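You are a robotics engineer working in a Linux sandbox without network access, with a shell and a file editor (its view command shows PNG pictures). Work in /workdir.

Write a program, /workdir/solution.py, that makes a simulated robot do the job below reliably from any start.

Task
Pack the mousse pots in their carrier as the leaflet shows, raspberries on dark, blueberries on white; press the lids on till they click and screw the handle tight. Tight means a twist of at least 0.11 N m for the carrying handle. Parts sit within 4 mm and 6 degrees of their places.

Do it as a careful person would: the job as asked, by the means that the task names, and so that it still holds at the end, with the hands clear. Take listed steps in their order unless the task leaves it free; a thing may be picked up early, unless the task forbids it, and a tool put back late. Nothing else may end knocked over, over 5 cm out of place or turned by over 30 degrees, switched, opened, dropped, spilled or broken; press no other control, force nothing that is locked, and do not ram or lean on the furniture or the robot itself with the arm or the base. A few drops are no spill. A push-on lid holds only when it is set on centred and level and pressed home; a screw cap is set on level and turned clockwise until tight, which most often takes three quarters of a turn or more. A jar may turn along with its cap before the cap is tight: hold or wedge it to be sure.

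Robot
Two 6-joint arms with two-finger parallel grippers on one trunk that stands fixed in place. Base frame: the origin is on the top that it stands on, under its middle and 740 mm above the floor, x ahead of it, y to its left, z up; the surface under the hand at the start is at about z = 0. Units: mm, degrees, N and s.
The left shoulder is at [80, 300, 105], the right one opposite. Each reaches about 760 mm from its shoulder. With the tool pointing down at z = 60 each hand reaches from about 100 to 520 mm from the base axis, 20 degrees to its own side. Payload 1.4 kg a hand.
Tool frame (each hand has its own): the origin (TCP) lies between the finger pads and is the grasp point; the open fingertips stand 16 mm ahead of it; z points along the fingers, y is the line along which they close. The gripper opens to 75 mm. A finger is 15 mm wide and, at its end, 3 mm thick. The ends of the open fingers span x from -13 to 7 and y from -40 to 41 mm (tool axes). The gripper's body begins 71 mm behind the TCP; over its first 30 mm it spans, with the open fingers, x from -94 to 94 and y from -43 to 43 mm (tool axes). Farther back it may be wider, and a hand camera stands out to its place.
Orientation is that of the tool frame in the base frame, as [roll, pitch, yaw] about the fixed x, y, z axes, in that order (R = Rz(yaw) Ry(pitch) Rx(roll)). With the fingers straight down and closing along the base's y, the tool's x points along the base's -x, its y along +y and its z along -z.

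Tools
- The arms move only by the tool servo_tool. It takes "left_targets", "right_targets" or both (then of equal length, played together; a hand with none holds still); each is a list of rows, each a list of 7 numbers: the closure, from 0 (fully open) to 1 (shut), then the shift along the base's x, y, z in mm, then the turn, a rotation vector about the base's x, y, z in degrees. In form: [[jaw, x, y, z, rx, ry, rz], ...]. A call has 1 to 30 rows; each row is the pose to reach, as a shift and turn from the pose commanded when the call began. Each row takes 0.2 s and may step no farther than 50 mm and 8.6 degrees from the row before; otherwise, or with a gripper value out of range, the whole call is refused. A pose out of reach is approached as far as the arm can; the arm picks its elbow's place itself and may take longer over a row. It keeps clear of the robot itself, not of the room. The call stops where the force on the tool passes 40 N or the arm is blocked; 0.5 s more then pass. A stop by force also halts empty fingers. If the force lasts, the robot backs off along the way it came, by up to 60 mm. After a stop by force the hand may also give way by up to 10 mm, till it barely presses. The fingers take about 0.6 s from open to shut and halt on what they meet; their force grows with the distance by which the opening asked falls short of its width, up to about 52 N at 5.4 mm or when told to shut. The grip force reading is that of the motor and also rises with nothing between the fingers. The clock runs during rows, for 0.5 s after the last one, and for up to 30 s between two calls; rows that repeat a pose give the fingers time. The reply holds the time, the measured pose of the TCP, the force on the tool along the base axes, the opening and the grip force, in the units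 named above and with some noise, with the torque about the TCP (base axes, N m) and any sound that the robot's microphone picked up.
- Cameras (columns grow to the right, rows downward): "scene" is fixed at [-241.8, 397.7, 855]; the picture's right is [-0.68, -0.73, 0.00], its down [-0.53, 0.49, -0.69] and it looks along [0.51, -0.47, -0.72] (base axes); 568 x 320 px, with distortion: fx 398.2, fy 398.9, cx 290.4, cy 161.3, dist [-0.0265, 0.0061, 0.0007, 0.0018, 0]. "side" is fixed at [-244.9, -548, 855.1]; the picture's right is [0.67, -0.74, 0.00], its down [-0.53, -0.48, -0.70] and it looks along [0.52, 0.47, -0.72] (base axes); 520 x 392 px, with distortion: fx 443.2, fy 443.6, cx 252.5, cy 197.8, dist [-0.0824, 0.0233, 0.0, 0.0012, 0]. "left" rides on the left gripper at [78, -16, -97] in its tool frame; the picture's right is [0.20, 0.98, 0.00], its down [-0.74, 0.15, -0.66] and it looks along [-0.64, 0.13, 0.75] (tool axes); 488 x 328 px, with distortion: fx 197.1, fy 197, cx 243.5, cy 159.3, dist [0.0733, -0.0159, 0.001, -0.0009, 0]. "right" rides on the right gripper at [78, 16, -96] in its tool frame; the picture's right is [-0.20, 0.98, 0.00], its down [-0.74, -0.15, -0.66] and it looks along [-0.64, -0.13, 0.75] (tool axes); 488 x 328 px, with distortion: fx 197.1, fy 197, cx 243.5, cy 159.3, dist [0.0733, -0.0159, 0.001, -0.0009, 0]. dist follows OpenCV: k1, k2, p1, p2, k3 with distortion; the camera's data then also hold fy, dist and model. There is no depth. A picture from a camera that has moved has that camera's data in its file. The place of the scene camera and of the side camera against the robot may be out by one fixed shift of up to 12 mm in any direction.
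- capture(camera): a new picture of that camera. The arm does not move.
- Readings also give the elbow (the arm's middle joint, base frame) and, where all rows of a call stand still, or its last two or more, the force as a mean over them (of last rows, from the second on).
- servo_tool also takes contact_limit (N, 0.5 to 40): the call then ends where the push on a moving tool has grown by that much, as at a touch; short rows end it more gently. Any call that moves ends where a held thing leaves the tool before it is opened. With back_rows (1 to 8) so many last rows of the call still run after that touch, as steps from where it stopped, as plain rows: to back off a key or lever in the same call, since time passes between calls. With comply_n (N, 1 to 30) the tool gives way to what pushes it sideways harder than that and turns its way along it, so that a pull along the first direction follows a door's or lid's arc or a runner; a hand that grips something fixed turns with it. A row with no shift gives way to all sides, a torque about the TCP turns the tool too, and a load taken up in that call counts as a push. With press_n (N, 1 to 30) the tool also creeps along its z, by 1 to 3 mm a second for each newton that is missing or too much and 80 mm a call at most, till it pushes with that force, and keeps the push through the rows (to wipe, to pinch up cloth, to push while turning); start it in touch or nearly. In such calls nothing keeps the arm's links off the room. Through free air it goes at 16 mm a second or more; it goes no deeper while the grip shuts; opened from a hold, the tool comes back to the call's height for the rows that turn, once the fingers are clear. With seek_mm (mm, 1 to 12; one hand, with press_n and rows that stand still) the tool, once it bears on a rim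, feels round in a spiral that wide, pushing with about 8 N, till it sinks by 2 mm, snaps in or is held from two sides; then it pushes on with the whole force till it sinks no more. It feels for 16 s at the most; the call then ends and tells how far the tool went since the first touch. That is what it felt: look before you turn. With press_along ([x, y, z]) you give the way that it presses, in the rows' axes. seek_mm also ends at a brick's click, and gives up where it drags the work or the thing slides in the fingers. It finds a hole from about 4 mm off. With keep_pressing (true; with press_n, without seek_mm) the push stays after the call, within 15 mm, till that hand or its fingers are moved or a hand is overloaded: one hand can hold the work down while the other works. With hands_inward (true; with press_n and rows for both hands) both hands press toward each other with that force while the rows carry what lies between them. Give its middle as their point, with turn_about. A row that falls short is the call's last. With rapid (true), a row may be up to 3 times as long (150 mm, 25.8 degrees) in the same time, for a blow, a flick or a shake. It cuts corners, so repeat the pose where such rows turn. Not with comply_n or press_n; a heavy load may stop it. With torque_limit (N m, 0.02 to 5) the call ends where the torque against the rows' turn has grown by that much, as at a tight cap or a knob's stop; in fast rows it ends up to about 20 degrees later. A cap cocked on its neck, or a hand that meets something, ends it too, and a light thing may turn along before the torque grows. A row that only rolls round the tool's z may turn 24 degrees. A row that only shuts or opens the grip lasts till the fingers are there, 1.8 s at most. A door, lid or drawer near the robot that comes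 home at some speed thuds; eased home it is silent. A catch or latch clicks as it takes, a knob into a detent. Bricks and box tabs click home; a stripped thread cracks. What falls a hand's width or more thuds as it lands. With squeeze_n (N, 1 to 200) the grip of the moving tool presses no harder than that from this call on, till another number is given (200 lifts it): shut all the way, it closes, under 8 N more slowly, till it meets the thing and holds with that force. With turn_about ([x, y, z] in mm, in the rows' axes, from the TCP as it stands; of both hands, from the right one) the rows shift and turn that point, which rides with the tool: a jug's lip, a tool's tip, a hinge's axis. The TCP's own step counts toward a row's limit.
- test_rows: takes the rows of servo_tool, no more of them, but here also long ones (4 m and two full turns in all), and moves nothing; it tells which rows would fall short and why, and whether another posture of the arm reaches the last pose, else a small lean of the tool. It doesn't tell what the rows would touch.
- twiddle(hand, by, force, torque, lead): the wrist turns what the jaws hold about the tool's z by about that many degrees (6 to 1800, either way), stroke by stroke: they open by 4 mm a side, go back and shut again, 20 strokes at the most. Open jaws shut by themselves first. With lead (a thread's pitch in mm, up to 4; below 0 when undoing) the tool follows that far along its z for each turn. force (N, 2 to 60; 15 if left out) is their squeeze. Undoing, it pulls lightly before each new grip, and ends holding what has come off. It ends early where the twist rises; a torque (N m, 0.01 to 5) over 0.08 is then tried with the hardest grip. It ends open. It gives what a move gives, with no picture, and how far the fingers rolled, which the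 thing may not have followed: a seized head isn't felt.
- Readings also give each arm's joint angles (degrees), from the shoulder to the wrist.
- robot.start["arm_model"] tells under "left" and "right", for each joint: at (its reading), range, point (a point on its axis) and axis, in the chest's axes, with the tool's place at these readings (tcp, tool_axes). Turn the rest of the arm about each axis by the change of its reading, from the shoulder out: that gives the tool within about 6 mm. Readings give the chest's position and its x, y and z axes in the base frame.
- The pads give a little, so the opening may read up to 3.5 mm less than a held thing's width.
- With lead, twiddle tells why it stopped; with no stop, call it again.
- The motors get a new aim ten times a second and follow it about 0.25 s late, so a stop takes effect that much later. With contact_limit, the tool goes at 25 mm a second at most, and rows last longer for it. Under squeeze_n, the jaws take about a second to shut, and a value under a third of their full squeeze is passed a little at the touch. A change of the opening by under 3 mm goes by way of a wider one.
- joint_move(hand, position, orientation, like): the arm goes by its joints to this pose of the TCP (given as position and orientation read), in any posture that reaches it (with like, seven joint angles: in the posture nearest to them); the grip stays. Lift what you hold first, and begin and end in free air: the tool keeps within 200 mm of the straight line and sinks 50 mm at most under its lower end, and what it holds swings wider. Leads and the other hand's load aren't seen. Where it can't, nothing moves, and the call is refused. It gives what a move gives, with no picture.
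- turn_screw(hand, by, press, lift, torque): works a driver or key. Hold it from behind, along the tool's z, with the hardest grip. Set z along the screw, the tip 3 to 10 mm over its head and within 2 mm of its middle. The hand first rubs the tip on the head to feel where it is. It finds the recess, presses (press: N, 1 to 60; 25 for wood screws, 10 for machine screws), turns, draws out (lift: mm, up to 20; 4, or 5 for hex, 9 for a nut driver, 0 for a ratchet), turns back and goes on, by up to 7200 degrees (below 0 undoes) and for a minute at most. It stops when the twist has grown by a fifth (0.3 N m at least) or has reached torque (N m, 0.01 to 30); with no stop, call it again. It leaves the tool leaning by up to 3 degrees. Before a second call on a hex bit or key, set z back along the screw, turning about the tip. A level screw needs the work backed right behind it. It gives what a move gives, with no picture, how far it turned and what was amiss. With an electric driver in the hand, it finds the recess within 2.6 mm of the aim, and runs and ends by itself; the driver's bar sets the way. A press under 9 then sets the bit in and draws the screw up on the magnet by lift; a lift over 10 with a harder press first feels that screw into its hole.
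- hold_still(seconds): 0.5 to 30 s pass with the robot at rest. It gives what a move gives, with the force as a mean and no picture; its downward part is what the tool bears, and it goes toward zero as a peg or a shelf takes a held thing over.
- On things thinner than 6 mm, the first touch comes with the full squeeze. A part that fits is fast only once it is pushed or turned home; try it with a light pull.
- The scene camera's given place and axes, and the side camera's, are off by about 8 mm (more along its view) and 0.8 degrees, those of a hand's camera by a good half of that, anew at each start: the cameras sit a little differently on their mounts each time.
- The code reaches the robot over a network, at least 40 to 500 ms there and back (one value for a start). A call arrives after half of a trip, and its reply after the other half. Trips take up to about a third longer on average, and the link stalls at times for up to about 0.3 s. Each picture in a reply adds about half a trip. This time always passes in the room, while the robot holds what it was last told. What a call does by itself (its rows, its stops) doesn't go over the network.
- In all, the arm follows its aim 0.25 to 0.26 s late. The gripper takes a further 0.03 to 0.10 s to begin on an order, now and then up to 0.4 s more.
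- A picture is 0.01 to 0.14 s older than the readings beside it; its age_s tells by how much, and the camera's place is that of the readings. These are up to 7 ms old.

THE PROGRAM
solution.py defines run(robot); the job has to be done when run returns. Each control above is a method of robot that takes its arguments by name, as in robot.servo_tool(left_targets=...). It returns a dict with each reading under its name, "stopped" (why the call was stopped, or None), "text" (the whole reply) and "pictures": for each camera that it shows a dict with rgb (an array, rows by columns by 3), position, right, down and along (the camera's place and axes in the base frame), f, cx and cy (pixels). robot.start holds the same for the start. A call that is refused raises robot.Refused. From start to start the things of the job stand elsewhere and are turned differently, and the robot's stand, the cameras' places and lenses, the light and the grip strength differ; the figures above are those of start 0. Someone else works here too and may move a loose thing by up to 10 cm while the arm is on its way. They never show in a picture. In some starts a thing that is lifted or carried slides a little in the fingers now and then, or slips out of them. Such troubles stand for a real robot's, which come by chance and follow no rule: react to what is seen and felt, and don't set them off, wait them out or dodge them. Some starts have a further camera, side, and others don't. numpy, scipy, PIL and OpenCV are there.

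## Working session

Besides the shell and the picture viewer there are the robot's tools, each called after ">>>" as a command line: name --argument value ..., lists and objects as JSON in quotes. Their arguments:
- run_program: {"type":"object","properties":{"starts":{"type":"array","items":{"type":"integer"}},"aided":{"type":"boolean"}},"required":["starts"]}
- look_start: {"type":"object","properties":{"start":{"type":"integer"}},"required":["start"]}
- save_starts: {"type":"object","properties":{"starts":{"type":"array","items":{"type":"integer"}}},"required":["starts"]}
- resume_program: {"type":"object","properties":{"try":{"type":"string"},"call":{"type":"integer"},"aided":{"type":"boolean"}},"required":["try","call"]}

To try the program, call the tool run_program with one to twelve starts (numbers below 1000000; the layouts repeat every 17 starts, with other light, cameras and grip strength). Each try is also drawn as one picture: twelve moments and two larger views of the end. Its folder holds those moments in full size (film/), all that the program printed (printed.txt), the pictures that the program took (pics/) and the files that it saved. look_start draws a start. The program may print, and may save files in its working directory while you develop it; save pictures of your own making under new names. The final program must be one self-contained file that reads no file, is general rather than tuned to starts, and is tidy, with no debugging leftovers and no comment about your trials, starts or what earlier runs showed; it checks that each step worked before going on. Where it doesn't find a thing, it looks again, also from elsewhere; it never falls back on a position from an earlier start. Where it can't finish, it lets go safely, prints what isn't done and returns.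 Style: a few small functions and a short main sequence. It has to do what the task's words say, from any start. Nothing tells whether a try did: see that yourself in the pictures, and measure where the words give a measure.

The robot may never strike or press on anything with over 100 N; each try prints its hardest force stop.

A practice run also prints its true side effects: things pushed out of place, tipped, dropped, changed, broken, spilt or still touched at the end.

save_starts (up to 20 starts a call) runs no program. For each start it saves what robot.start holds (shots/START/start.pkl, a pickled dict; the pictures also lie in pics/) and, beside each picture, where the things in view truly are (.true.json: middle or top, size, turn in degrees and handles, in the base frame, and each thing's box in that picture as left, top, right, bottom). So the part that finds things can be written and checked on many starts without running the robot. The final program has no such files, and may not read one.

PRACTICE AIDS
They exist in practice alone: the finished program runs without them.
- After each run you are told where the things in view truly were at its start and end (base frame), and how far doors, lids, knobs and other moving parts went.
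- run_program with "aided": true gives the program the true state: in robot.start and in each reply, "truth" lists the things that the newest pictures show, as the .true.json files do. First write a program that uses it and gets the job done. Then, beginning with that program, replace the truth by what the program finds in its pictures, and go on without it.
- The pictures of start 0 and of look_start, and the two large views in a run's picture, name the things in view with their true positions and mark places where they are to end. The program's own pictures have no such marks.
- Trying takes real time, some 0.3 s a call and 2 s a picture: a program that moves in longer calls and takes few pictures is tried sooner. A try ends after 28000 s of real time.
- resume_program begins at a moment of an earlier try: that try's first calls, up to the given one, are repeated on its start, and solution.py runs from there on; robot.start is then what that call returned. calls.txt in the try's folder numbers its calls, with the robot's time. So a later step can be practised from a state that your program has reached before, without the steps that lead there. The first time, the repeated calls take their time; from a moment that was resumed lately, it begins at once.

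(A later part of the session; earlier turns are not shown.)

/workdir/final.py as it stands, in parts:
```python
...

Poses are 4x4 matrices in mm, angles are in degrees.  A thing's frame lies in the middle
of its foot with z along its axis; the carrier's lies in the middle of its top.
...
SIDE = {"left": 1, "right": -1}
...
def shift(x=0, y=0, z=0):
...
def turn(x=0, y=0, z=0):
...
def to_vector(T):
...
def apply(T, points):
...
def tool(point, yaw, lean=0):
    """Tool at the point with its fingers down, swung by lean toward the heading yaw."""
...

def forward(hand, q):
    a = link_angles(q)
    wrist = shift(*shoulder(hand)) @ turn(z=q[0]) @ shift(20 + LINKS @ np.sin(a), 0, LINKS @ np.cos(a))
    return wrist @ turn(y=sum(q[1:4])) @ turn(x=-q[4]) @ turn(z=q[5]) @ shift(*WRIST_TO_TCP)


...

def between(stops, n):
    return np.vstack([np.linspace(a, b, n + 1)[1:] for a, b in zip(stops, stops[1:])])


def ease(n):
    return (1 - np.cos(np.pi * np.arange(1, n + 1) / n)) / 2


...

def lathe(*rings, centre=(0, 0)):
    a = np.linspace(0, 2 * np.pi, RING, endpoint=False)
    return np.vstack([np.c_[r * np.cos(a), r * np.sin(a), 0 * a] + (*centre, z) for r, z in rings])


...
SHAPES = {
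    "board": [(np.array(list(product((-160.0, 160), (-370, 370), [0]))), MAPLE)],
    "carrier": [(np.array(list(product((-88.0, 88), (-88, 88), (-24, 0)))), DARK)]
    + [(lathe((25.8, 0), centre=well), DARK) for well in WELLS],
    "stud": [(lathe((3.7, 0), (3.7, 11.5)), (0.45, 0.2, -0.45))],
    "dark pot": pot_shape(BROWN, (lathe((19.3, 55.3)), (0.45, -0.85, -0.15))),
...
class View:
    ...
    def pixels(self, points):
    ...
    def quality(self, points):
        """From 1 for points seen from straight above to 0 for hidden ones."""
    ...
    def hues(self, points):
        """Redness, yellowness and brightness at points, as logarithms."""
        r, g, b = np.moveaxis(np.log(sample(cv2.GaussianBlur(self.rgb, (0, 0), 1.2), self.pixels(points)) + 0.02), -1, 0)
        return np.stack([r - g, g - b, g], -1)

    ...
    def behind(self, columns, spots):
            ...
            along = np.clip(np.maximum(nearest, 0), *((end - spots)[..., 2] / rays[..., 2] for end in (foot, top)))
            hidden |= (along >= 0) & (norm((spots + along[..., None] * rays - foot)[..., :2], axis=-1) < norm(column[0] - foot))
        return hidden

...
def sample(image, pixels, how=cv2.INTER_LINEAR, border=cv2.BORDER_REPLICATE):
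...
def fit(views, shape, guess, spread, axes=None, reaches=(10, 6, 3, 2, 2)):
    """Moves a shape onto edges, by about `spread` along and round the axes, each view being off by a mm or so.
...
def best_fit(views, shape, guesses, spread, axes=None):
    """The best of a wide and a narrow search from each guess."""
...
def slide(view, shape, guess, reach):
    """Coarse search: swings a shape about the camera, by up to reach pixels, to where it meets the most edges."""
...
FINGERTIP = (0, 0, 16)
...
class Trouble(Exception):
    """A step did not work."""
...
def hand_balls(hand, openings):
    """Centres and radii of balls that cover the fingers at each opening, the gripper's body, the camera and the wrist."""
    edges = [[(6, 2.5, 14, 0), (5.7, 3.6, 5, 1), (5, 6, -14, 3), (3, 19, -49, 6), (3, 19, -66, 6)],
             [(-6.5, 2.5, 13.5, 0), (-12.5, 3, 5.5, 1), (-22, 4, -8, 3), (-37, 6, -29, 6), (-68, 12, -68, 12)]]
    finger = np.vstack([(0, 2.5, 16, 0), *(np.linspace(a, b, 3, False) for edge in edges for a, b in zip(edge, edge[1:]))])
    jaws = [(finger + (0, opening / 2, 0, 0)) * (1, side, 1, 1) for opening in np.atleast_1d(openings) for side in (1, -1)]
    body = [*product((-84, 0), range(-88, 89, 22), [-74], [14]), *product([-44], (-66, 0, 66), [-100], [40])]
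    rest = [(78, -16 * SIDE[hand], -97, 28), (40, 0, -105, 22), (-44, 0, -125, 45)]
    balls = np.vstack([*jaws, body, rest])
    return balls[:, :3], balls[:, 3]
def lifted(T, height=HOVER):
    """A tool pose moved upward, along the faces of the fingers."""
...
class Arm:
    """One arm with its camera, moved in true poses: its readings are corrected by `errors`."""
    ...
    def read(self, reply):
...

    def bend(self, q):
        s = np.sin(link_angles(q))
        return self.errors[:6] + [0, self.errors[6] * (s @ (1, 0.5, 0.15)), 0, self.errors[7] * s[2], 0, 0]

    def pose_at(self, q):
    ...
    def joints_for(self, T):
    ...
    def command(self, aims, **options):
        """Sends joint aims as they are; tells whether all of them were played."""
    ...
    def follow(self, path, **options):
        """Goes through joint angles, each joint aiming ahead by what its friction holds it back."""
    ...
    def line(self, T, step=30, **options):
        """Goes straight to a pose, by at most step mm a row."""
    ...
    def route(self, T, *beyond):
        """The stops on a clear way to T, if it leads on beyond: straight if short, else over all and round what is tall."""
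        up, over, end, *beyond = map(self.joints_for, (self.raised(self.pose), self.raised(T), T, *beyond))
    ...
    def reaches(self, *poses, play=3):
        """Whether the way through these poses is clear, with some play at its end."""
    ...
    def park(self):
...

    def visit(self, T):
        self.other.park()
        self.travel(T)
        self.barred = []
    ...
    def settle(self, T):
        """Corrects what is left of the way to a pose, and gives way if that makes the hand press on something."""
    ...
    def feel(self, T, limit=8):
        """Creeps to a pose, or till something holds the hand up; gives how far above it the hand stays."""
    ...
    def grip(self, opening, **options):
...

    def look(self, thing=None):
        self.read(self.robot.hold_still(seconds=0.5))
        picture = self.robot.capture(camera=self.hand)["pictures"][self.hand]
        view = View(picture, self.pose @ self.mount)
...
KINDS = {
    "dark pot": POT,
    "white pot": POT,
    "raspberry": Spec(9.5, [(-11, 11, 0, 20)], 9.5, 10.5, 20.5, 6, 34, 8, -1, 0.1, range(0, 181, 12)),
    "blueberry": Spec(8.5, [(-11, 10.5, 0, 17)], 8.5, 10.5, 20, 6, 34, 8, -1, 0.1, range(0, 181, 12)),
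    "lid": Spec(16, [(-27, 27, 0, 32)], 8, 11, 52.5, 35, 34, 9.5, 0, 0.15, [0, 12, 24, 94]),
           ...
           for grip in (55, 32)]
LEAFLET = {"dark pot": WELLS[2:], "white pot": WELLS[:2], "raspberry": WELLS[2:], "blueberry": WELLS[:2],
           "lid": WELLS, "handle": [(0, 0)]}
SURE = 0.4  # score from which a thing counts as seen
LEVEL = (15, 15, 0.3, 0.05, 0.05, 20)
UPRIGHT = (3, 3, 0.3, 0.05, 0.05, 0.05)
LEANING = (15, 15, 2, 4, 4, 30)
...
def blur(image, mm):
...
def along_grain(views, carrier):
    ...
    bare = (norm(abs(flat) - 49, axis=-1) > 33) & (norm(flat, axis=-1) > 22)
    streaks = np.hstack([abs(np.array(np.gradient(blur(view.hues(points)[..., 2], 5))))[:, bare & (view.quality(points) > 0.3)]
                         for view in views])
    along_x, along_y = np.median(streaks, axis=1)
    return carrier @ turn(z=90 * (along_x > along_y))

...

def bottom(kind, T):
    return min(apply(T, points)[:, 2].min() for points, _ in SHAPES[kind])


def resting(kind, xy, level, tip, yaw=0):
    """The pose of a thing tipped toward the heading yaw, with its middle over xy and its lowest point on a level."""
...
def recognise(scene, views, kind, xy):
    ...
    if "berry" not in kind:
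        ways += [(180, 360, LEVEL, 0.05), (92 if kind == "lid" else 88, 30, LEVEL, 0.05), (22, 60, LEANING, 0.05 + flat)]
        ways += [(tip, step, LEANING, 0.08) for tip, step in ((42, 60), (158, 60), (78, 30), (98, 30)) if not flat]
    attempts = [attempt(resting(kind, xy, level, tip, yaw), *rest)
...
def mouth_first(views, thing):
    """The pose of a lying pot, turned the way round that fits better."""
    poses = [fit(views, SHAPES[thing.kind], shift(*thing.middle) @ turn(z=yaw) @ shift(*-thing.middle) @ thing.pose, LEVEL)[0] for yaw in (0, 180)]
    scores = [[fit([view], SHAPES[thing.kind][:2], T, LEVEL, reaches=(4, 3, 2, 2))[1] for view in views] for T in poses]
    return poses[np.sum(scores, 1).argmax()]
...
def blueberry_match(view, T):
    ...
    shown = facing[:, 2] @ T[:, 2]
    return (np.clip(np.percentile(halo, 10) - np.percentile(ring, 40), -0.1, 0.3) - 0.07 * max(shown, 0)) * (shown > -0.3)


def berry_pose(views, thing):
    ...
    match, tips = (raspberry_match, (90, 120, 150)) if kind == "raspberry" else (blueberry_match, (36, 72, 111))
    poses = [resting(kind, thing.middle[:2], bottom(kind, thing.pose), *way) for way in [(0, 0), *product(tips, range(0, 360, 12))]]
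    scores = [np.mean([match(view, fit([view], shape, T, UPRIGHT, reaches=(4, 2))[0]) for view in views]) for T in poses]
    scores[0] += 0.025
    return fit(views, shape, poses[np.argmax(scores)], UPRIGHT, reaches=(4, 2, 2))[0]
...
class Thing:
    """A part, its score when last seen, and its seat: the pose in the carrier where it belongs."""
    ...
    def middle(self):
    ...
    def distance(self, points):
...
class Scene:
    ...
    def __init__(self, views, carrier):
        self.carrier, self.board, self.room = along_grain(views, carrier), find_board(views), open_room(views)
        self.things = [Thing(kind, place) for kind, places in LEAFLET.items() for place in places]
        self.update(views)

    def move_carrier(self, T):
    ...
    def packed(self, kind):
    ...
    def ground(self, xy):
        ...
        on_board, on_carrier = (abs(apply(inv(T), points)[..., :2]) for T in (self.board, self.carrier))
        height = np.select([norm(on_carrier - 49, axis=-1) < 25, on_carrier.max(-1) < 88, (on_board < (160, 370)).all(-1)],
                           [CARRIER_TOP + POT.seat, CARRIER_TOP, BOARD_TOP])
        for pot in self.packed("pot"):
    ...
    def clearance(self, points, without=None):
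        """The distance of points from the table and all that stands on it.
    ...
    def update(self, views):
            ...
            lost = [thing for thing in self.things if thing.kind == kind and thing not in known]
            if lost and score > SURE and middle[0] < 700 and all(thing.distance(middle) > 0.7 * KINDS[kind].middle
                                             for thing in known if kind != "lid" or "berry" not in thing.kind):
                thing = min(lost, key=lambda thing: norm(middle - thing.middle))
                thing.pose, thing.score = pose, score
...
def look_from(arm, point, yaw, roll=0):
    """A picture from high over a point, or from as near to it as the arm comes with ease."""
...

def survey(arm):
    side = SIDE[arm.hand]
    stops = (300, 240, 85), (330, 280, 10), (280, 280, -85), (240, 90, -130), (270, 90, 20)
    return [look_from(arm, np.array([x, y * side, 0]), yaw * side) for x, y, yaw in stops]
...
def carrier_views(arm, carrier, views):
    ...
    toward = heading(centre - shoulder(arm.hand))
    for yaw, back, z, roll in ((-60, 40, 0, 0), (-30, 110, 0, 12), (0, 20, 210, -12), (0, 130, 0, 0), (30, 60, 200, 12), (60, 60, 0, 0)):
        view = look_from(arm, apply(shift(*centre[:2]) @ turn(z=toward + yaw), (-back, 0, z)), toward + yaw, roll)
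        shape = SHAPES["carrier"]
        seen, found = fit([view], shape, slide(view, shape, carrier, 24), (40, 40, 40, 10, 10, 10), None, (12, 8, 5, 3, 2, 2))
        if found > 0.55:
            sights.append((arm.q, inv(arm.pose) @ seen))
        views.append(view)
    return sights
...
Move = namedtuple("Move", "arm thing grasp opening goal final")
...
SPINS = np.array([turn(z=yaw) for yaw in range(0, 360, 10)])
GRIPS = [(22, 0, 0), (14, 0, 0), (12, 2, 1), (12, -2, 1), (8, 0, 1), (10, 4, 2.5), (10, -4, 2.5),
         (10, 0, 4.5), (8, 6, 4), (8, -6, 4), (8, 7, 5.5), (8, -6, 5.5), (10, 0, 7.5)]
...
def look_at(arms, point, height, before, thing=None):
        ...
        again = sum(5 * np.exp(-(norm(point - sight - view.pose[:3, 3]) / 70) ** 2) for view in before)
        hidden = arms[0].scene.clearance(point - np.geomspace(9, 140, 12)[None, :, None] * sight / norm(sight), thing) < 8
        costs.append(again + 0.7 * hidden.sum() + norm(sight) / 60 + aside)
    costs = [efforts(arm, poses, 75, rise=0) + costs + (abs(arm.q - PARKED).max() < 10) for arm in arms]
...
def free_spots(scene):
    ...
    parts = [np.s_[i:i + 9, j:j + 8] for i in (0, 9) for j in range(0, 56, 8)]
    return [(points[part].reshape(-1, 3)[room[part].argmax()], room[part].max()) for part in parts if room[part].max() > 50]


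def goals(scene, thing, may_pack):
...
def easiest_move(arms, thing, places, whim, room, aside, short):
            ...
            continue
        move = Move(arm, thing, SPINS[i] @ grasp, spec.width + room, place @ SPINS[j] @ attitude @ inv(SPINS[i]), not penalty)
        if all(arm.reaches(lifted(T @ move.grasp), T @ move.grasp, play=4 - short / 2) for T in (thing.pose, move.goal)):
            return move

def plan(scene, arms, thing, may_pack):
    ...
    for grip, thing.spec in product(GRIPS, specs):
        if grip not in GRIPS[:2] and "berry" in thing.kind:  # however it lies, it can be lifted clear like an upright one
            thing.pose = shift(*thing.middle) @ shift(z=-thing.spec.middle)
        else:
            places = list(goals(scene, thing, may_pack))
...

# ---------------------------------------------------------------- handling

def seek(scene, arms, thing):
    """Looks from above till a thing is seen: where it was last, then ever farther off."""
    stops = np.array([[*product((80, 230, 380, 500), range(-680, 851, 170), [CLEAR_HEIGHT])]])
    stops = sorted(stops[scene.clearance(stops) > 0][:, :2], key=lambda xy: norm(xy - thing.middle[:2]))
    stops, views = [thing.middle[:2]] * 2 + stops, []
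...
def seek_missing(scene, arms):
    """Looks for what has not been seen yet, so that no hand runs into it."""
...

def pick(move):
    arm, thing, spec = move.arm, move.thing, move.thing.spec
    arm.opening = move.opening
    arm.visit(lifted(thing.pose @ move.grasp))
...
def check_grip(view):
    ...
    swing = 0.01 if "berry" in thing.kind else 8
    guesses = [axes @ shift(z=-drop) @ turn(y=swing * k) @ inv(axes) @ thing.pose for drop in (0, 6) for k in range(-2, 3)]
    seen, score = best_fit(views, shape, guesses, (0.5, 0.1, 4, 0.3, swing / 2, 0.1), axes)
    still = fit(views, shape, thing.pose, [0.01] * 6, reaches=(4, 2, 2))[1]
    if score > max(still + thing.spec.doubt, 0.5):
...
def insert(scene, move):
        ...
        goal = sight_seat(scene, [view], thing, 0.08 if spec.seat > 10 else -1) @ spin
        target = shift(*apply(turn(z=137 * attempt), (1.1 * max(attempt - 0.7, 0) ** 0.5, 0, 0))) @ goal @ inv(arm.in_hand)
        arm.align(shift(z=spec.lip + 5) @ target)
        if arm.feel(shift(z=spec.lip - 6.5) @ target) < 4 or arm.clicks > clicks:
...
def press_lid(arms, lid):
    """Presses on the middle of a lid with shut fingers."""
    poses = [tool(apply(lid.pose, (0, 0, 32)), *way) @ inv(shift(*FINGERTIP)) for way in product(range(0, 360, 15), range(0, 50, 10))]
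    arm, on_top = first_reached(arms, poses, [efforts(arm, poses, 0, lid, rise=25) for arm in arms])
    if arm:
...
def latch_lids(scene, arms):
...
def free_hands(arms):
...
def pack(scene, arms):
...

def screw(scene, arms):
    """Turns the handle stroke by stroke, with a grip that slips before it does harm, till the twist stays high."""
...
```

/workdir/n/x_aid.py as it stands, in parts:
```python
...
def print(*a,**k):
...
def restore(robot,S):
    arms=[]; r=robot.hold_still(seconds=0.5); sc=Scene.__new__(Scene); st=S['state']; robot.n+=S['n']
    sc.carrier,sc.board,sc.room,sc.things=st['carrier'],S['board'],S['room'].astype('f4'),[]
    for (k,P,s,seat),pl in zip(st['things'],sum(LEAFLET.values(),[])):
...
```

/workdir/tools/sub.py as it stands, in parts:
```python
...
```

```bash
cd /workdir && cp final.py final_before_tidy.py && cat > /tmp/tidy.py <<'E'
import sys; sys.path.insert(0,'tools')
from sub import *
A,B,C,F,G,H,I=['n/'+x for x in 'a_geo.py b_vis.py c_arm.py f_see.py g_cal.py h_plan.py i_do.py'.split()]
sub(A,'''Poses are 4x4''','''The hand cameras first survey the table and calibrate both arms on the carrier.  Then each
part is found, gripped, eased into its place and checked there, in the leaflet's order.

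Poses are 4x4''')
sub(A,'''def forward(hand, q):
''','''def forward(hand, q):
    """The tool's pose at these joint angles."""
''')
sub(A,'''def between(stops, n):
''','''def between(stops, n):
    """n even steps from each stop to the next."""
''')
sub(A,'''def ease(n):
''','''def ease(n):
    """n steps up to 1 that begin and end gently."""
''')
sub(B,'''def lathe(*rings, centre=(0, 0)):
''','''def lathe(*rings, centre=(0, 0)):
    """Points on rings, each given by its radius and height."""
''')
sub(B,'''        r, g, b = np.moveaxis(np.log(sample(cv2.GaussianBlur(self.rgb, (0, 0), 1.2), self.pixels(points)) + 0.02), -1, 0)
''','''        colours = sample(cv2.GaussianBlur(self.rgb, (0, 0), 1.2), self.pixels(points))
        r, g, b = np.moveaxis(np.log(colours + 0.02), -1, 0)
''')
sub(B,'''            hidden |= (along >= 0) & (norm((spots + along[..., None] * rays - foot)[..., :2], axis=-1) < norm(column[0] - foot))
''','''            passing = norm((spots + along[..., None] * rays - foot)[..., :2], axis=-1)
            hidden |= (along >= 0) & (passing < norm(column[0] - foot))
''')
sub(C,'''    """Centres and radii of balls that cover the fingers at each opening, the gripper's body, the camera and the wrist."""''',
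'''    """Centres and radii of balls that cover the fingers at each opening, the gripper, its camera and the wrist."""''')
sub(C,'''    finger = np.vstack([(0, 2.5, 16, 0), *(np.linspace(a, b, 3, False) for edge in edges for a, b in zip(edge, edge[1:]))])
    jaws = [(finger + (0, opening / 2, 0, 0)) * (1, side, 1, 1) for opening in np.atleast_1d(openings) for side in (1, -1)]
''','''    finger = np.vstack([(0, 2.5, 16, 0),
                        *(np.linspace(a, b, 3, False) for edge in edges for a, b in zip(edge, edge[1:]))])
    jaws = [(finger + (0, opening / 2, 0, 0)) * (1, side, 1, 1)
            for opening in np.atleast_1d(openings) for side in (1, -1)]
''')
sub(C,'''        """The stops on a clear way to T, if it leads on beyond: straight if short, else over all and round what is tall."""''',
'''        """The stops on a clear way to T that leads on beyond it: straight if short, else over or round everything."""''')
sub(C,'''    def bend(self, q):
''','''    def bend(self, q):
        """How far the joints truly are from their readings."""
''')
sub(C,'''    def visit(self, T):
''','''    def visit(self, T):
        """Goes to a pose with the other arm out of the way."""
''')
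sub(C,'''    def look(self, thing=None):
''','''    def look(self, thing=None):
        """A view from the hand's camera; for a look at a thing, it notes which others may hide it."""
''')
sub(F,'''    streaks = np.hstack([abs(np.array(np.gradient(blur(view.hues(points)[..., 2], 5))))[:, bare & (view.quality(points) > 0.3)]
                         for view in views])
    along_x, along_y = np.median(streaks, axis=1)
''','''    streaks = []
    for view in views:
        slopes = np.abs(np.gradient(blur(view.hues(points)[..., 2], 5)))
        streaks.append(slopes[:, bare & (view.quality(points) > 0.3)])
    along_x, along_y = np.median(np.hstack(streaks), axis=1)
''')
sub(F,'''        ways += [(180, 360, LEVEL, 0.05), (92 if kind == "lid" else 88, 30, LEVEL, 0.05), (22, 60, LEANING, 0.05 + flat)]
''','''        lying = 92 if kind == "lid" else 88
        ways += [(180, 360, LEVEL, 0.05), (lying, 30, LEVEL, 0.05), (22, 60, LEANING, 0.05 + flat)]
''')
sub(F,'''    poses = [fit(views, SHAPES[thing.kind], shift(*thing.middle) @ turn(z=yaw) @ shift(*-thing.middle) @ thing.pose, LEVEL)[0] for yaw in (0, 180)]
''','''    guesses = [shift(*thing.middle) @ turn(z=yaw) @ shift(*-thing.middle) @ thing.pose for yaw in (0, 180)]
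    poses = [fit(views, SHAPES[thing.kind], guess, LEVEL)[0] for guess in guesses]
''')
sub(F,'''    return (np.clip(np.percentile(halo, 10) - np.percentile(ring, 40), -0.1, 0.3) - 0.07 * max(shown, 0)) * (shown > -0.3)
''','''    darker = np.clip(np.percentile(halo, 10) - np.percentile(ring, 40), -0.1, 0.3)
    return (darker - 0.07 * max(shown, 0)) * (shown > -0.3)
''')
sub(F,'''    poses = [resting(kind, thing.middle[:2], bottom(kind, thing.pose), *way) for way in [(0, 0), *product(tips, range(0, 360, 12))]]
    scores = [np.mean([match(view, fit([view], shape, T, UPRIGHT, reaches=(4, 2))[0]) for view in views]) for T in poses]
''','''    ways = [(0, 0), *product(tips, range(0, 360, 12))]
    poses = [resting(kind, thing.middle[:2], bottom(kind, thing.pose), *way) for way in ways]
    scores = [np.mean([match(view, fit([view], shape, T, UPRIGHT, reaches=(4, 2))[0]) for view in views])
              for T in poses]
''')
sub(F,'''        height = np.select([norm(on_carrier - 49, axis=-1) < 25, on_carrier.max(-1) < 88, (on_board < (160, 370)).all(-1)],
''','''        in_well = norm(on_carrier - 49, axis=-1) < 25
        height = np.select([in_well, on_carrier.max(-1) < 88, (on_board < (160, 370)).all(-1)],
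''')
sub(F,'''            if lost and score > SURE and middle[0] < 700 and all(thing.distance(middle) > 0.7 * KINDS[kind].middle
                                             for thing in known if kind != "lid" or "berry" not in thing.kind):
''','''            gaps = [thing.distance(middle) for thing in known if kind != "lid" or "berry" not in thing.kind]
            if lost and score > SURE and middle[0] < 700 and all(gap > 0.7 * KINDS[kind].middle for gap in gaps):
''')
sub(F,'''def bottom(kind, T):
''','''def bottom(kind, T):
    """The height of a thing's lowest point."""
''')
sub(F,'''LEVEL = (15,''','''# How far a fit may move a shape along and round its axes.
LEVEL = (15,''')
sub(F,'''LEAFLET = {''','''# The leaflet's steps: what goes where in the carrier, whose x runs along its grain.
LEAFLET = {''')
sub(G,'''def survey(arm):
''','''def survey(arm):
    """Views of the arm's half of the table."""
''')
sub(G,'''    for yaw, back, z, roll in ((-60, 40, 0, 0), (-30, 110, 0, 12), (0, 20, 210, -12), (0, 130, 0, 0), (30, 60, 200, 12), (60, 60, 0, 0)):
        view = look_from(arm, apply(shift(*centre[:2]) @ turn(z=toward + yaw), (-back, 0, z)), toward + yaw, roll)
        shape = SHAPES["carrier"]
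        seen, found = fit([view], shape, slide(view, shape, carrier, 24), (40, 40, 40, 10, 10, 10), None, (12, 8, 5, 3, 2, 2))
        print('cal', arm.hand, round(found, 2), to_vector(inv(carrier) @ seen).round(1))  #D
        if found > 0.55:
''','''    for yaw, back, z, roll in ((-60, 40, 0, 0), (-30, 110, 0, 12), (0, 20, 210, -12),
                               (0, 130, 0, 0), (30, 60, 200, 12), (60, 60, 0, 0)):
        view = look_from(arm, apply(shift(*centre[:2]) @ turn(z=toward + yaw), (-back, 0, z)), toward + yaw, roll)
        guess = slide(view, SHAPES["carrier"], carrier, 24)
        seen, score = fit([view], SHAPES["carrier"], guess, (40, 40, 40, 10, 10, 10), reaches=(12, 8, 5, 3, 2, 2))
        if score > 0.55:
''')
sub(H,'''GRIPS = [(22,''','''# Ever tighter ways to grip, as easiest_move takes them.
GRIPS = [(22,''')
sub(H,'''        hidden = arms[0].scene.clearance(point - np.geomspace(9, 140, 12)[None, :, None] * sight / norm(sight), thing) < 8
''','''        line_of_sight = point - np.geomspace(9, 140, 12)[None, :, None] * sight / norm(sight)
        hidden = arms[0].scene.clearance(line_of_sight, thing) < 8
''')
sub(H,'''    return [(points[part].reshape(-1, 3)[room[part].argmax()], room[part].max()) for part in parts if room[part].max() > 50]
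''','''    return [(points[part].reshape(-1, 3)[room[part].argmax()], room[part].max())
            for part in parts if room[part].max() > 50]
''')
sub(H,'''        move = Move(arm, thing, SPINS[i] @ grasp, spec.width + room, place @ SPINS[j] @ attitude @ inv(SPINS[i]), not penalty)
        if all(arm.reaches(lifted(T @ move.grasp), T @ move.grasp, play=4 - short / 2) for T in (thing.pose, move.goal)):
''','''        goal = place @ SPINS[j] @ attitude @ inv(SPINS[i])
        move = Move(arm, thing, SPINS[i] @ grasp, spec.width + room, goal, final=not penalty)
        if all(arm.reaches(lifted(T @ move.grasp), T @ move.grasp, play=4 - short / 2) for T in (thing.pose, goal)):
''')
sub(H,'''        if grip not in GRIPS[:2] and "berry" in thing.kind:  # however it lies, it can be lifted clear like an upright one
''','''        if grip not in GRIPS[:2] and "berry" in thing.kind:
            # However a berry lies, it can be lifted clear like an upright one.
''')
sub(I,'''    guesses = [axes @ shift(z=-drop) @ turn(y=swing * k) @ inv(axes) @ thing.pose for drop in (0, 6) for k in range(-2, 3)]
''','''    guesses = [axes @ shift(z=-drop) @ turn(y=swing * k) @ inv(axes) @ thing.pose
               for drop in (0, 6) for k in range(-2, 3)]
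''')
sub(I,'''        target = shift(*apply(turn(z=137 * attempt), (1.1 * max(attempt - 0.7, 0) ** 0.5, 0, 0))) @ goal @ inv(arm.in_hand)
''','''        aside = apply(turn(z=137 * attempt), (1.1 * max(attempt - 0.7, 0) ** 0.5, 0, 0))
        target = shift(*aside) @ goal @ inv(arm.in_hand)
''')
sub(I,'''    poses = [tool(apply(lid.pose, (0, 0, 32)), *way) @ inv(shift(*FINGERTIP)) for way in product(range(0, 360, 15), range(0, 50, 10))]
''','''    poses = [tool(apply(lid.pose, (0, 0, 32)), yaw, lean) @ inv(shift(*FINGERTIP))
             for yaw, lean in product(range(0, 360, 15), range(0, 50, 10))]
''')
sub(I,'''def pick(move):
''','''def pick(move):
    """Grips a thing after a last look at it from just above, and lifts it."""
''')
E
python3 /tmp/tidy.py && ./fin final.py && grep -n '.\{121,\}' final.py; python3 - <<'E'
import re
s=open('/workdir/final.py').read()
print([s[:m.start()].count('\n') for m in re.finditer(r'\n{4,}',s)])
for m in re.finditer(r'\n*# -{20,}',s): print(repr(m.group(0)[:5]))
E
cat tools/fake2.py; cat tools/fake.py
```

```text
[]
'\n\n# -'
'\n\n\n# '
'\n\n\n# '
'\n\n\n# '
'\n\n\n# '
'\n\n\n# '
'\n\n\n# '
'\n\n\n# '
'\n\n\n# '
# dry run: kinematic fake robot + fake vision on a saved layout
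import sys,os; sys.path[:0]=['tools']
from j3 import layout, R
import j3, old
from old import *
class Fake:
    Refused=ValueError
    def __init__(s,n):
        s.start=pickle.load(open(f'shots/{n}/start.pkl','rb')); s.r=dict(s.start,stopped=None,text=''); s.t=0; s.pics=0
    def servo_tool(s,**k):
        for h in SIDE:
            if h+'_targets' in k:
                rows=np.array(k[h+'_targets']); p=np.array(s.r[h+'_position']); R=Rotation.from_euler('xyz',s.r[h+'_orientation'],degrees=True)
                Rs=Rotation.from_rotvec(np.vstack([[0,0,0],rows[:,4:]]),degrees=True)
                assert len(rows)<=30 and norm(np.diff(np.vstack([[0,0,0],rows[:,1:4]]),axis=0),axis=1).max()<50 and np.degrees((Rs[1:]*Rs[:-1].inv()).magnitude()).max()<8.6
                s.r[h+'_position']=p+rows[-1,1:4]; s.r[h+'_orientation']=(Rs[-1]*R).as_euler('xyz',degrees=True); s.t+=len(rows)*.2+.8
                s.r[h+'_grip_width']=max(75*(1-rows[-1,0]),s.w); s.r['heard']='snap' if s.r[h+'_position'][2]<(85 if n%2 else 115) and s.w>52 and (n%2 or s.r[h+'_position'][2]>114) else ''
        return dict(s.r)
    def hold_still(s,**k): s.t+=.8; return dict(s.r)
    def capture(s,camera): s.pics+=1; return s.start
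    def test_rows(s,**k):
        assert len(list(k.values())[0])<=30; return {'text':''}
n=int(sys.argv[1]); F=Fake(n); F.w=0; sc,_=layout(n)
def gb(arms):
    for a in arms: a.line(a.raised(a.pose),15); a.scene=sc
    return sc
old.get_bearings=gb; old.fit=lambda v,s,g,*a,**k:(g,.9*bool(v)); Scene.update=lambda s,v:None
def rec(_,v,k,xy):
    t=min(sc.things,key=lambda t:norm(t.middle[:2]-xy)+99*(t.kind!=k)); F.w=KINDS[k].width
    return (resting(k,xy,15,0) if 5<tilt(t.pose)<25 and abs(bottom(k,t.pose)-14)<1.5 else t.pose),.9
old.recognise=rec; old.berry_pose=lambda v,t:t.pose; old.mouth_first=lambda v,t:t.pose
old.FRICTION*=0; old.review=lambda s,a:None; old.check_grip=lambda v:None; os.makedirs(f"/tmp/fk{n}",exist_ok=True); os.chdir(f"/tmp/fk{n}")
for k in KINDS:
    if sum(t.kind==k for t in sc.things)<len(LEAFLET[k]): t=Thing(k,LEAFLET[k][-1]); t.pose=shift(*free_spots(sc)[0][0]); t.score=1; sc.things.append(t); sc.things.sort(key=lambda t:list(KINDS).index(t.kind))
old.run(F); print(F.t,F.pics)
exec(open('solution.py').read())
class Fake:
    Refused=ValueError
    def __init__(s,n=12):
        s.start=pickle.load(open(f'shots/{n}/start.pkl','rb')); s.r=dict(s.start,stopped=None,text=''); s.t=0; s.low=[]
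    def servo_tool(s,**k):
        for h in SIDE:
            if h+'_targets' in k:
                rows=np.array(k[h+'_targets']); p=np.array(s.r[h+'_position']); R=Rotation.from_euler('xyz',s.r[h+'_orientation'],degrees=True)
                Rs=Rotation.from_rotvec(np.vstack([[0,0,0],rows[:,4:]]),degrees=True)
                assert norm(np.diff(np.vstack([[0,0,0],rows[:,1:4]]),axis=0),axis=1).max()<50 and np.degrees((Rs[1:]*Rs[:-1].inv()).magnitude()).max()<8.6
                s.low.append(round(min(0,rows[-1,3])-rows[:,3].min()))
                s.r[h+'_position']=p+rows[-1,1:4]; s.r[h+'_orientation']=(Rs[-1]*R).as_euler('xyz',degrees=True); s.t+=len(rows)*.2+.5
        return dict(s.r)
    def hold_still(s,**k): return dict(s.r)
    def capture(s,camera): return s.start
if __name__=='__main__':
  for c in((333,-60),(235,-225),(229,226),(409,-57),(214,-72)):
    r=Spy(Fake())
    for h in SIDE:
        a=Arm(r,h); a.line(a.raised(a.pose),15); calibrate_mount(a); a.park(); survey(a); carrier_views(a,shift(*c,39)); a.park()
    print(r.r.t,r.r.low)
```

```bash
cd /workdir && export OMP_NUM_THREADS=1 OPENBLAS_NUM_THREADS=1 && cat > /tmp/tidy2.py <<'E'
import sys; sys.path.insert(0,'tools')
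from sub import *
I='n/i_do.py'; F='n/f_see.py'
block(I,'def screw(scene, arms):',None,'''def wind(arm, poses):
    """Repeats a stroke, with a grip that slips before it does harm, till the twist stays high; tells whether it did."""
    free, pressed = (between([arm.joints_for(shift(z=z) @ T) for T in poses], 2) for z in (0, -3))
    middle, width = len(free) // 2, KINDS["handle"].width
    at, tight, turned = middle, 0, 0
    while tight < 4 and turned < 2200:
        arm.follow(free[at - 1::-1])
        arm.settle(arm.pose_at(free[0]))
        arm.grip(0, squeeze_n=24)
        if abs(arm.width - width) > 5:
            break
        at, lead = 1, arm.aim - free[0]
        log = []  #D
        while tight < 4 and at < len(pressed):
            rows = pressed[at:at + (1 if tight else 3)]
            arm.command(rows + lead / 2)
            twist = arm.reply[arm.hand + "_torque"][2]
            tight = tight + 1 + (twist > 0.3) if twist > TIGHT + WRIST_FRICTION else 0
            at, turned = at + len(rows), turned + 5 * len(rows)
            log.append(arm.reply[arm.hand + "_torque"][2])  #D
        say(arm, f'stroke {turned} {log}', arm.pose_at(free[at - 1]))  #D
        arm.grip(width + 16)
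    arm.follow(free[np.linspace(at - 1, middle, abs(at - 1 - middle) + 1, dtype=int)])
    return tight >= 4


def screw(scene, arms):
    """Screws the handle tight."""
    handle, = scene.packed("handle")
    arm, poses = stroke_for(scene, arms, handle)
    halfway = poses[len(poses) // 2]
    arm.opening = handle.spec.width + 20
    arm.visit(lifted(halfway))
    seen, score = best_fit([arm.look(handle)], SHAPES["handle"], [scene.carrier @ handle.seat], UPRIGHT)
    handle.pose, handle.score = seen, score; note('screw', handle, VIEWS[-1]); handle.score = 1  #D
    if score < SURE - 0.1:
        raise Trouble("the handle is not where it was")
    moved = shift(*(seen - scene.carrier)[:2, 3])
    arm.feel(moved @ halfway)
    scene.tight = wind(arm, moved @ poses)
    arm.line(lifted(arm.pose), 15)
    if not scene.tight:
        raise Trouble("the handle doesn't get tight")


# ---------------------------------------------------------------- the job

def retry(step, *arguments):
    for _ in range(2):
        try:
            return step(*arguments)
        except Trouble as trouble:
            print(f"Trying again: {trouble}.")
    return step(*arguments)


def assemble(scene, arms):
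    pack(scene, arms)
    print('STEP screw')  #D
    screw(scene, arms)
    latch_lids(scene, arms)


def left_to_do(scene):
    if not scene:
        return ["the whole job"]
    packing = [f"packing a {thing.kind}" for thing in scene.things if not thing.packed]
    return packing + ["tightening the handle"] * (not scene.tight) or ["pressing the lids on"]


def stand_back(arms):
    free_hands(arms)
    for arm in arms:
        arm.park()


def run(robot):
    robot = Spy(robot)  #D
    arms, scene = [Arm(robot, hand) for hand in SIDE], None
    arms[0].other, arms[1].other = arms[::-1]
    try:
        scene = retry(get_bearings, arms)
        note_scene(scene)  #D
        seek_missing(scene, arms)
        note_scene(scene)  #D
        retry(assemble, scene, arms)
        print('DONE')  #D
    except Exception as trouble:
        import traceback; isinstance(trouble, Trouble) or print(traceback.format_exc())  #D
        print(f"Stopped: {trouble}. Not done: {', '.join(left_to_do(scene))}.")
    dump(robot, arms)  #D
    try:
        retry(stand_back, arms)
    except Trouble as trouble:
        print(f"The arms stay where they are: {trouble}.")
''')
sub(I,'''# ---------------------------------------------------------------- handling

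''','''# ---------------------------------------------------------------- handling

TIGHT, WRIST_FRICTION = 0.11, 0.07  # N m


''')
sub(F,'''        self.things = [Thing(kind, place) for kind, places in LEAFLET.items() for place in places]
''','''        self.things = [Thing(kind, place) for kind, places in LEAFLET.items() for place in places]
        self.tight = False
''')
E
python3 /tmp/tidy2.py && ./fin final.py && grep -n '.\{121,\}' final.py; python3 tools/unused.py final.py | cut -c1-200; cat tools/old.py | head -20
```

```text
unused ['_', '__init__']
no doc ['shift', 'turn', 'from_vector', 'to_vector', 'apply', 'tilt', 'heading', 'shoulder', 'link_angles', 'pot_shape', 'fingers', 'camera_pose', 'sample', 'grid_at', 'blur', 'find_carrier', 'find_bo
long [('fit', 22), ('recognise', 22), ('easiest_move', 29), ('insert', 25), ('pack', 25)]
import sys; sys.path[:0]=['tools']
from data import *
import glob as _g
for _f in sorted(_g.glob('n/[a-w]_*.py')): exec(open(_f).read())
exec(open('n/x_aid.py').read())
def oview(s):
    v=View(dict(s['cam'],rgb=img(s)),s['T']); v.free[212:]=0; v.hide(fingers(s['read'][s['hand']+'_grip_width']),s['T']@inv(s['M'])); return v
```

```bash
cd /workdir && export OMP_NUM_THREADS=1 OPENBLAS_NUM_THREADS=1 && python3 - <<'E'
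import sys; sys.path.insert(0,'tools')
from sub import *
sub('tools/old.py',"""for _f in sorted(_g.glob('n/[a-w]_*.py')): exec(open(_f).read())
exec(open('n/x_aid.py').read())
""","""import os as _os
for _f in [_os.environ['SRC']] if 'SRC' in _os.environ else sorted(_g.glob('n/[a-w]_*.py'))+['n/x_aid.py']: exec(open(_f).read())
""")
sub('n/x_aid.py',"sc.carrier,sc.board,sc.room,sc.things=","sc.tight=False; sc.carrier,sc.board,sc.room,sc.things=")
E
./fin && time SRC=solution.py timeout 280 python3 tools/fake2.py 11 2>&1 | tail -8;  SRC=final_before_tidy.py timeout 280 python3 tools/fake2.py 11 2>&1 | tail -2
```

```text
Traceback (most recent call last):
  File "/workdir/tools/fake2.py", line 23, in <module>
    n=int(sys.argv[1]); F=Fake(n); F.w=0; sc,_=layout(n)
                                               ~~~~~~^^^
  File "/workdir/tools/j3.py", line 12, in layout
    T=list(T.values()); sc=Scene.__new__(Scene); sc.carrier=tpose(things(T,'carrier')[0]); B=[t for t in T if 'board' in t['name']][0]; LF=[t for t in T if 'leaflet' in t['name']][0]['centre']
                                                            ^^^^^
NameError: name 'tpose' is not defined
                                                            ^^^^^
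NameError: name 'tpose' is not defined
real	0m0.590s
user	0m0.524s
sys	0m0.064s
```

```bash
cd /workdir && export OMP_NUM_THREADS=1 OPENBLAS_NUM_THREADS=1 && cat tools/o7.py && timeout 400 python3 tools/o7.py 031_start6 031_start9 2>&1 | tail; grep SCENE runs/031_start6/log.txt | head -1;  grep SCENE runs/031_start9/log.txt | head -1
```

```text
# survey regression: rebuild the Scene from the first 24 views and compare with the truth
from ds import *
from multiprocessing import Pool
def one(run):
    V,arms,d=load2(run,align=False,upto=24); sc=Scene(V[2:],d['carrier']); o=run
    for t in d['all']:
        k=NAMES.get(t['name'])
        if k in(None,'carrier'): continue
        c=np.array(t['centre']); th=min([x for x in sc.things if x.kind==k],key=lambda x:norm(apply(x.pose,(0,0,t['size'][2]/2))-c)); e=apply(th.pose,(0,0,t['size'][2]/2))-c
        o+=f" {k[0]}{th.score*100:.0f}"
        if norm(e)>6 or (abs(tilt(th.pose)-t['tilt'])>6 and 'berry' not in k): o+=f"(BAD e{norm(e):.0f} T{tilt(th.pose):.0f}/{t['tilt']})"
    return o
if __name__=='__main__': print('\n'.join(Pool(2).map(one,sys.argv[1:])))
031_start6 d58 r85 w62 b86 w71 b94 d76 r82 l85 l77 l60 l74 h79
031_start9 d80 r78 w66 b64 w62(BAD e6 T88/0) b90 d77 r72 l72 l81 l79 l59 h87
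SCENE [333.2  39.7] 90 d[167.  37.  28.]T0s0.76 d[311. 440.  35.]T23s0.58 w[205. 252.  43.]T0s0.71 w[304. 336.  43.]T0s0.62 r[452. 246.  25.]T0s0.85 r[471. 180.  24.]T0s0.82 b[297. 263.  24.]T0s0.94 b[177. 150.   9.]T0s0.86 l[ 495. -221.   31.]T0s0.85 l[ 173. -202.   26.]T23s0.77 l[ 395. -281.   31.]T0s0.74 l[ 280. -309.   31.]T0s0.60 h[504. -16.  23.]T0s0.79
SCENE [306.2   4. ] 0 d[335. 188.  43.]T0s0.80 d[289. 336.  43.]T0s0.77 w[130. 190.  26.]T88s0.66 w[374. 397.  41.]T88s0.62 r[176. 110.  10.]T0s0.78 r[181. 304.  10.]T0s0.72 b[165. 357.   9.]T0s0.90 b[263. 424.   9.]T0s0.64 l[482.  27.  31.]T0s0.81 l[ 406. -319.   31.]T0s0.79 l[ 472. -123.   31.]T0s0.72 l[ 238. -131.   31.]T0s0.59 h[ 478. -275.   23.]T0s0.87
```

```bash
cd /workdir && export OMP_NUM_THREADS=1 OPENBLAS_NUM_THREADS=1 && cat >> tools/old.py <<'E'
if 'SRC' in _os.environ: exec('\n'.join(l for l in open('n/x_aid.py').read().split('\n') if l.startswith(('NAMES','def tpose','def things','HEIGHT'))))
E
time SRC=solution.py timeout 280 python3 tools/fake2.py 11 2>&1 | tail -8;  SRC=final_before_tidy.py timeout 280 python3 tools/fake2.py 11 2>&1 | tail -2
```

```text
Trying again: the handle doesn't get tight.
Trying again: the handle doesn't get tight.
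Stopped: the handle doesn't get tight. Not done: tightening the handle.
2094.4000000000406 106
Stopped: the handle doesn't get tight. Not done: tightening the handle.
2094.4000000000406 106
real	1m33.345s
user	1m33.107s
sys	0m0.215s
```

```bash
cd /workdir && cp -r n n_bak_1945 && cp solution.py final_033.py && grep -c '#D' solution.py; grep -n 'print(' solution.py
```

```text
0
1449:            print(f"Trying again: {trouble}.")
1521:            print(f"Trying again: {trouble}.")
1552:        print(f"Stopped: {trouble}. Not done: {', '.join(left_to_do(scene))}.")
1556:        print(f"The arms stay where they are: {trouble}.")
```

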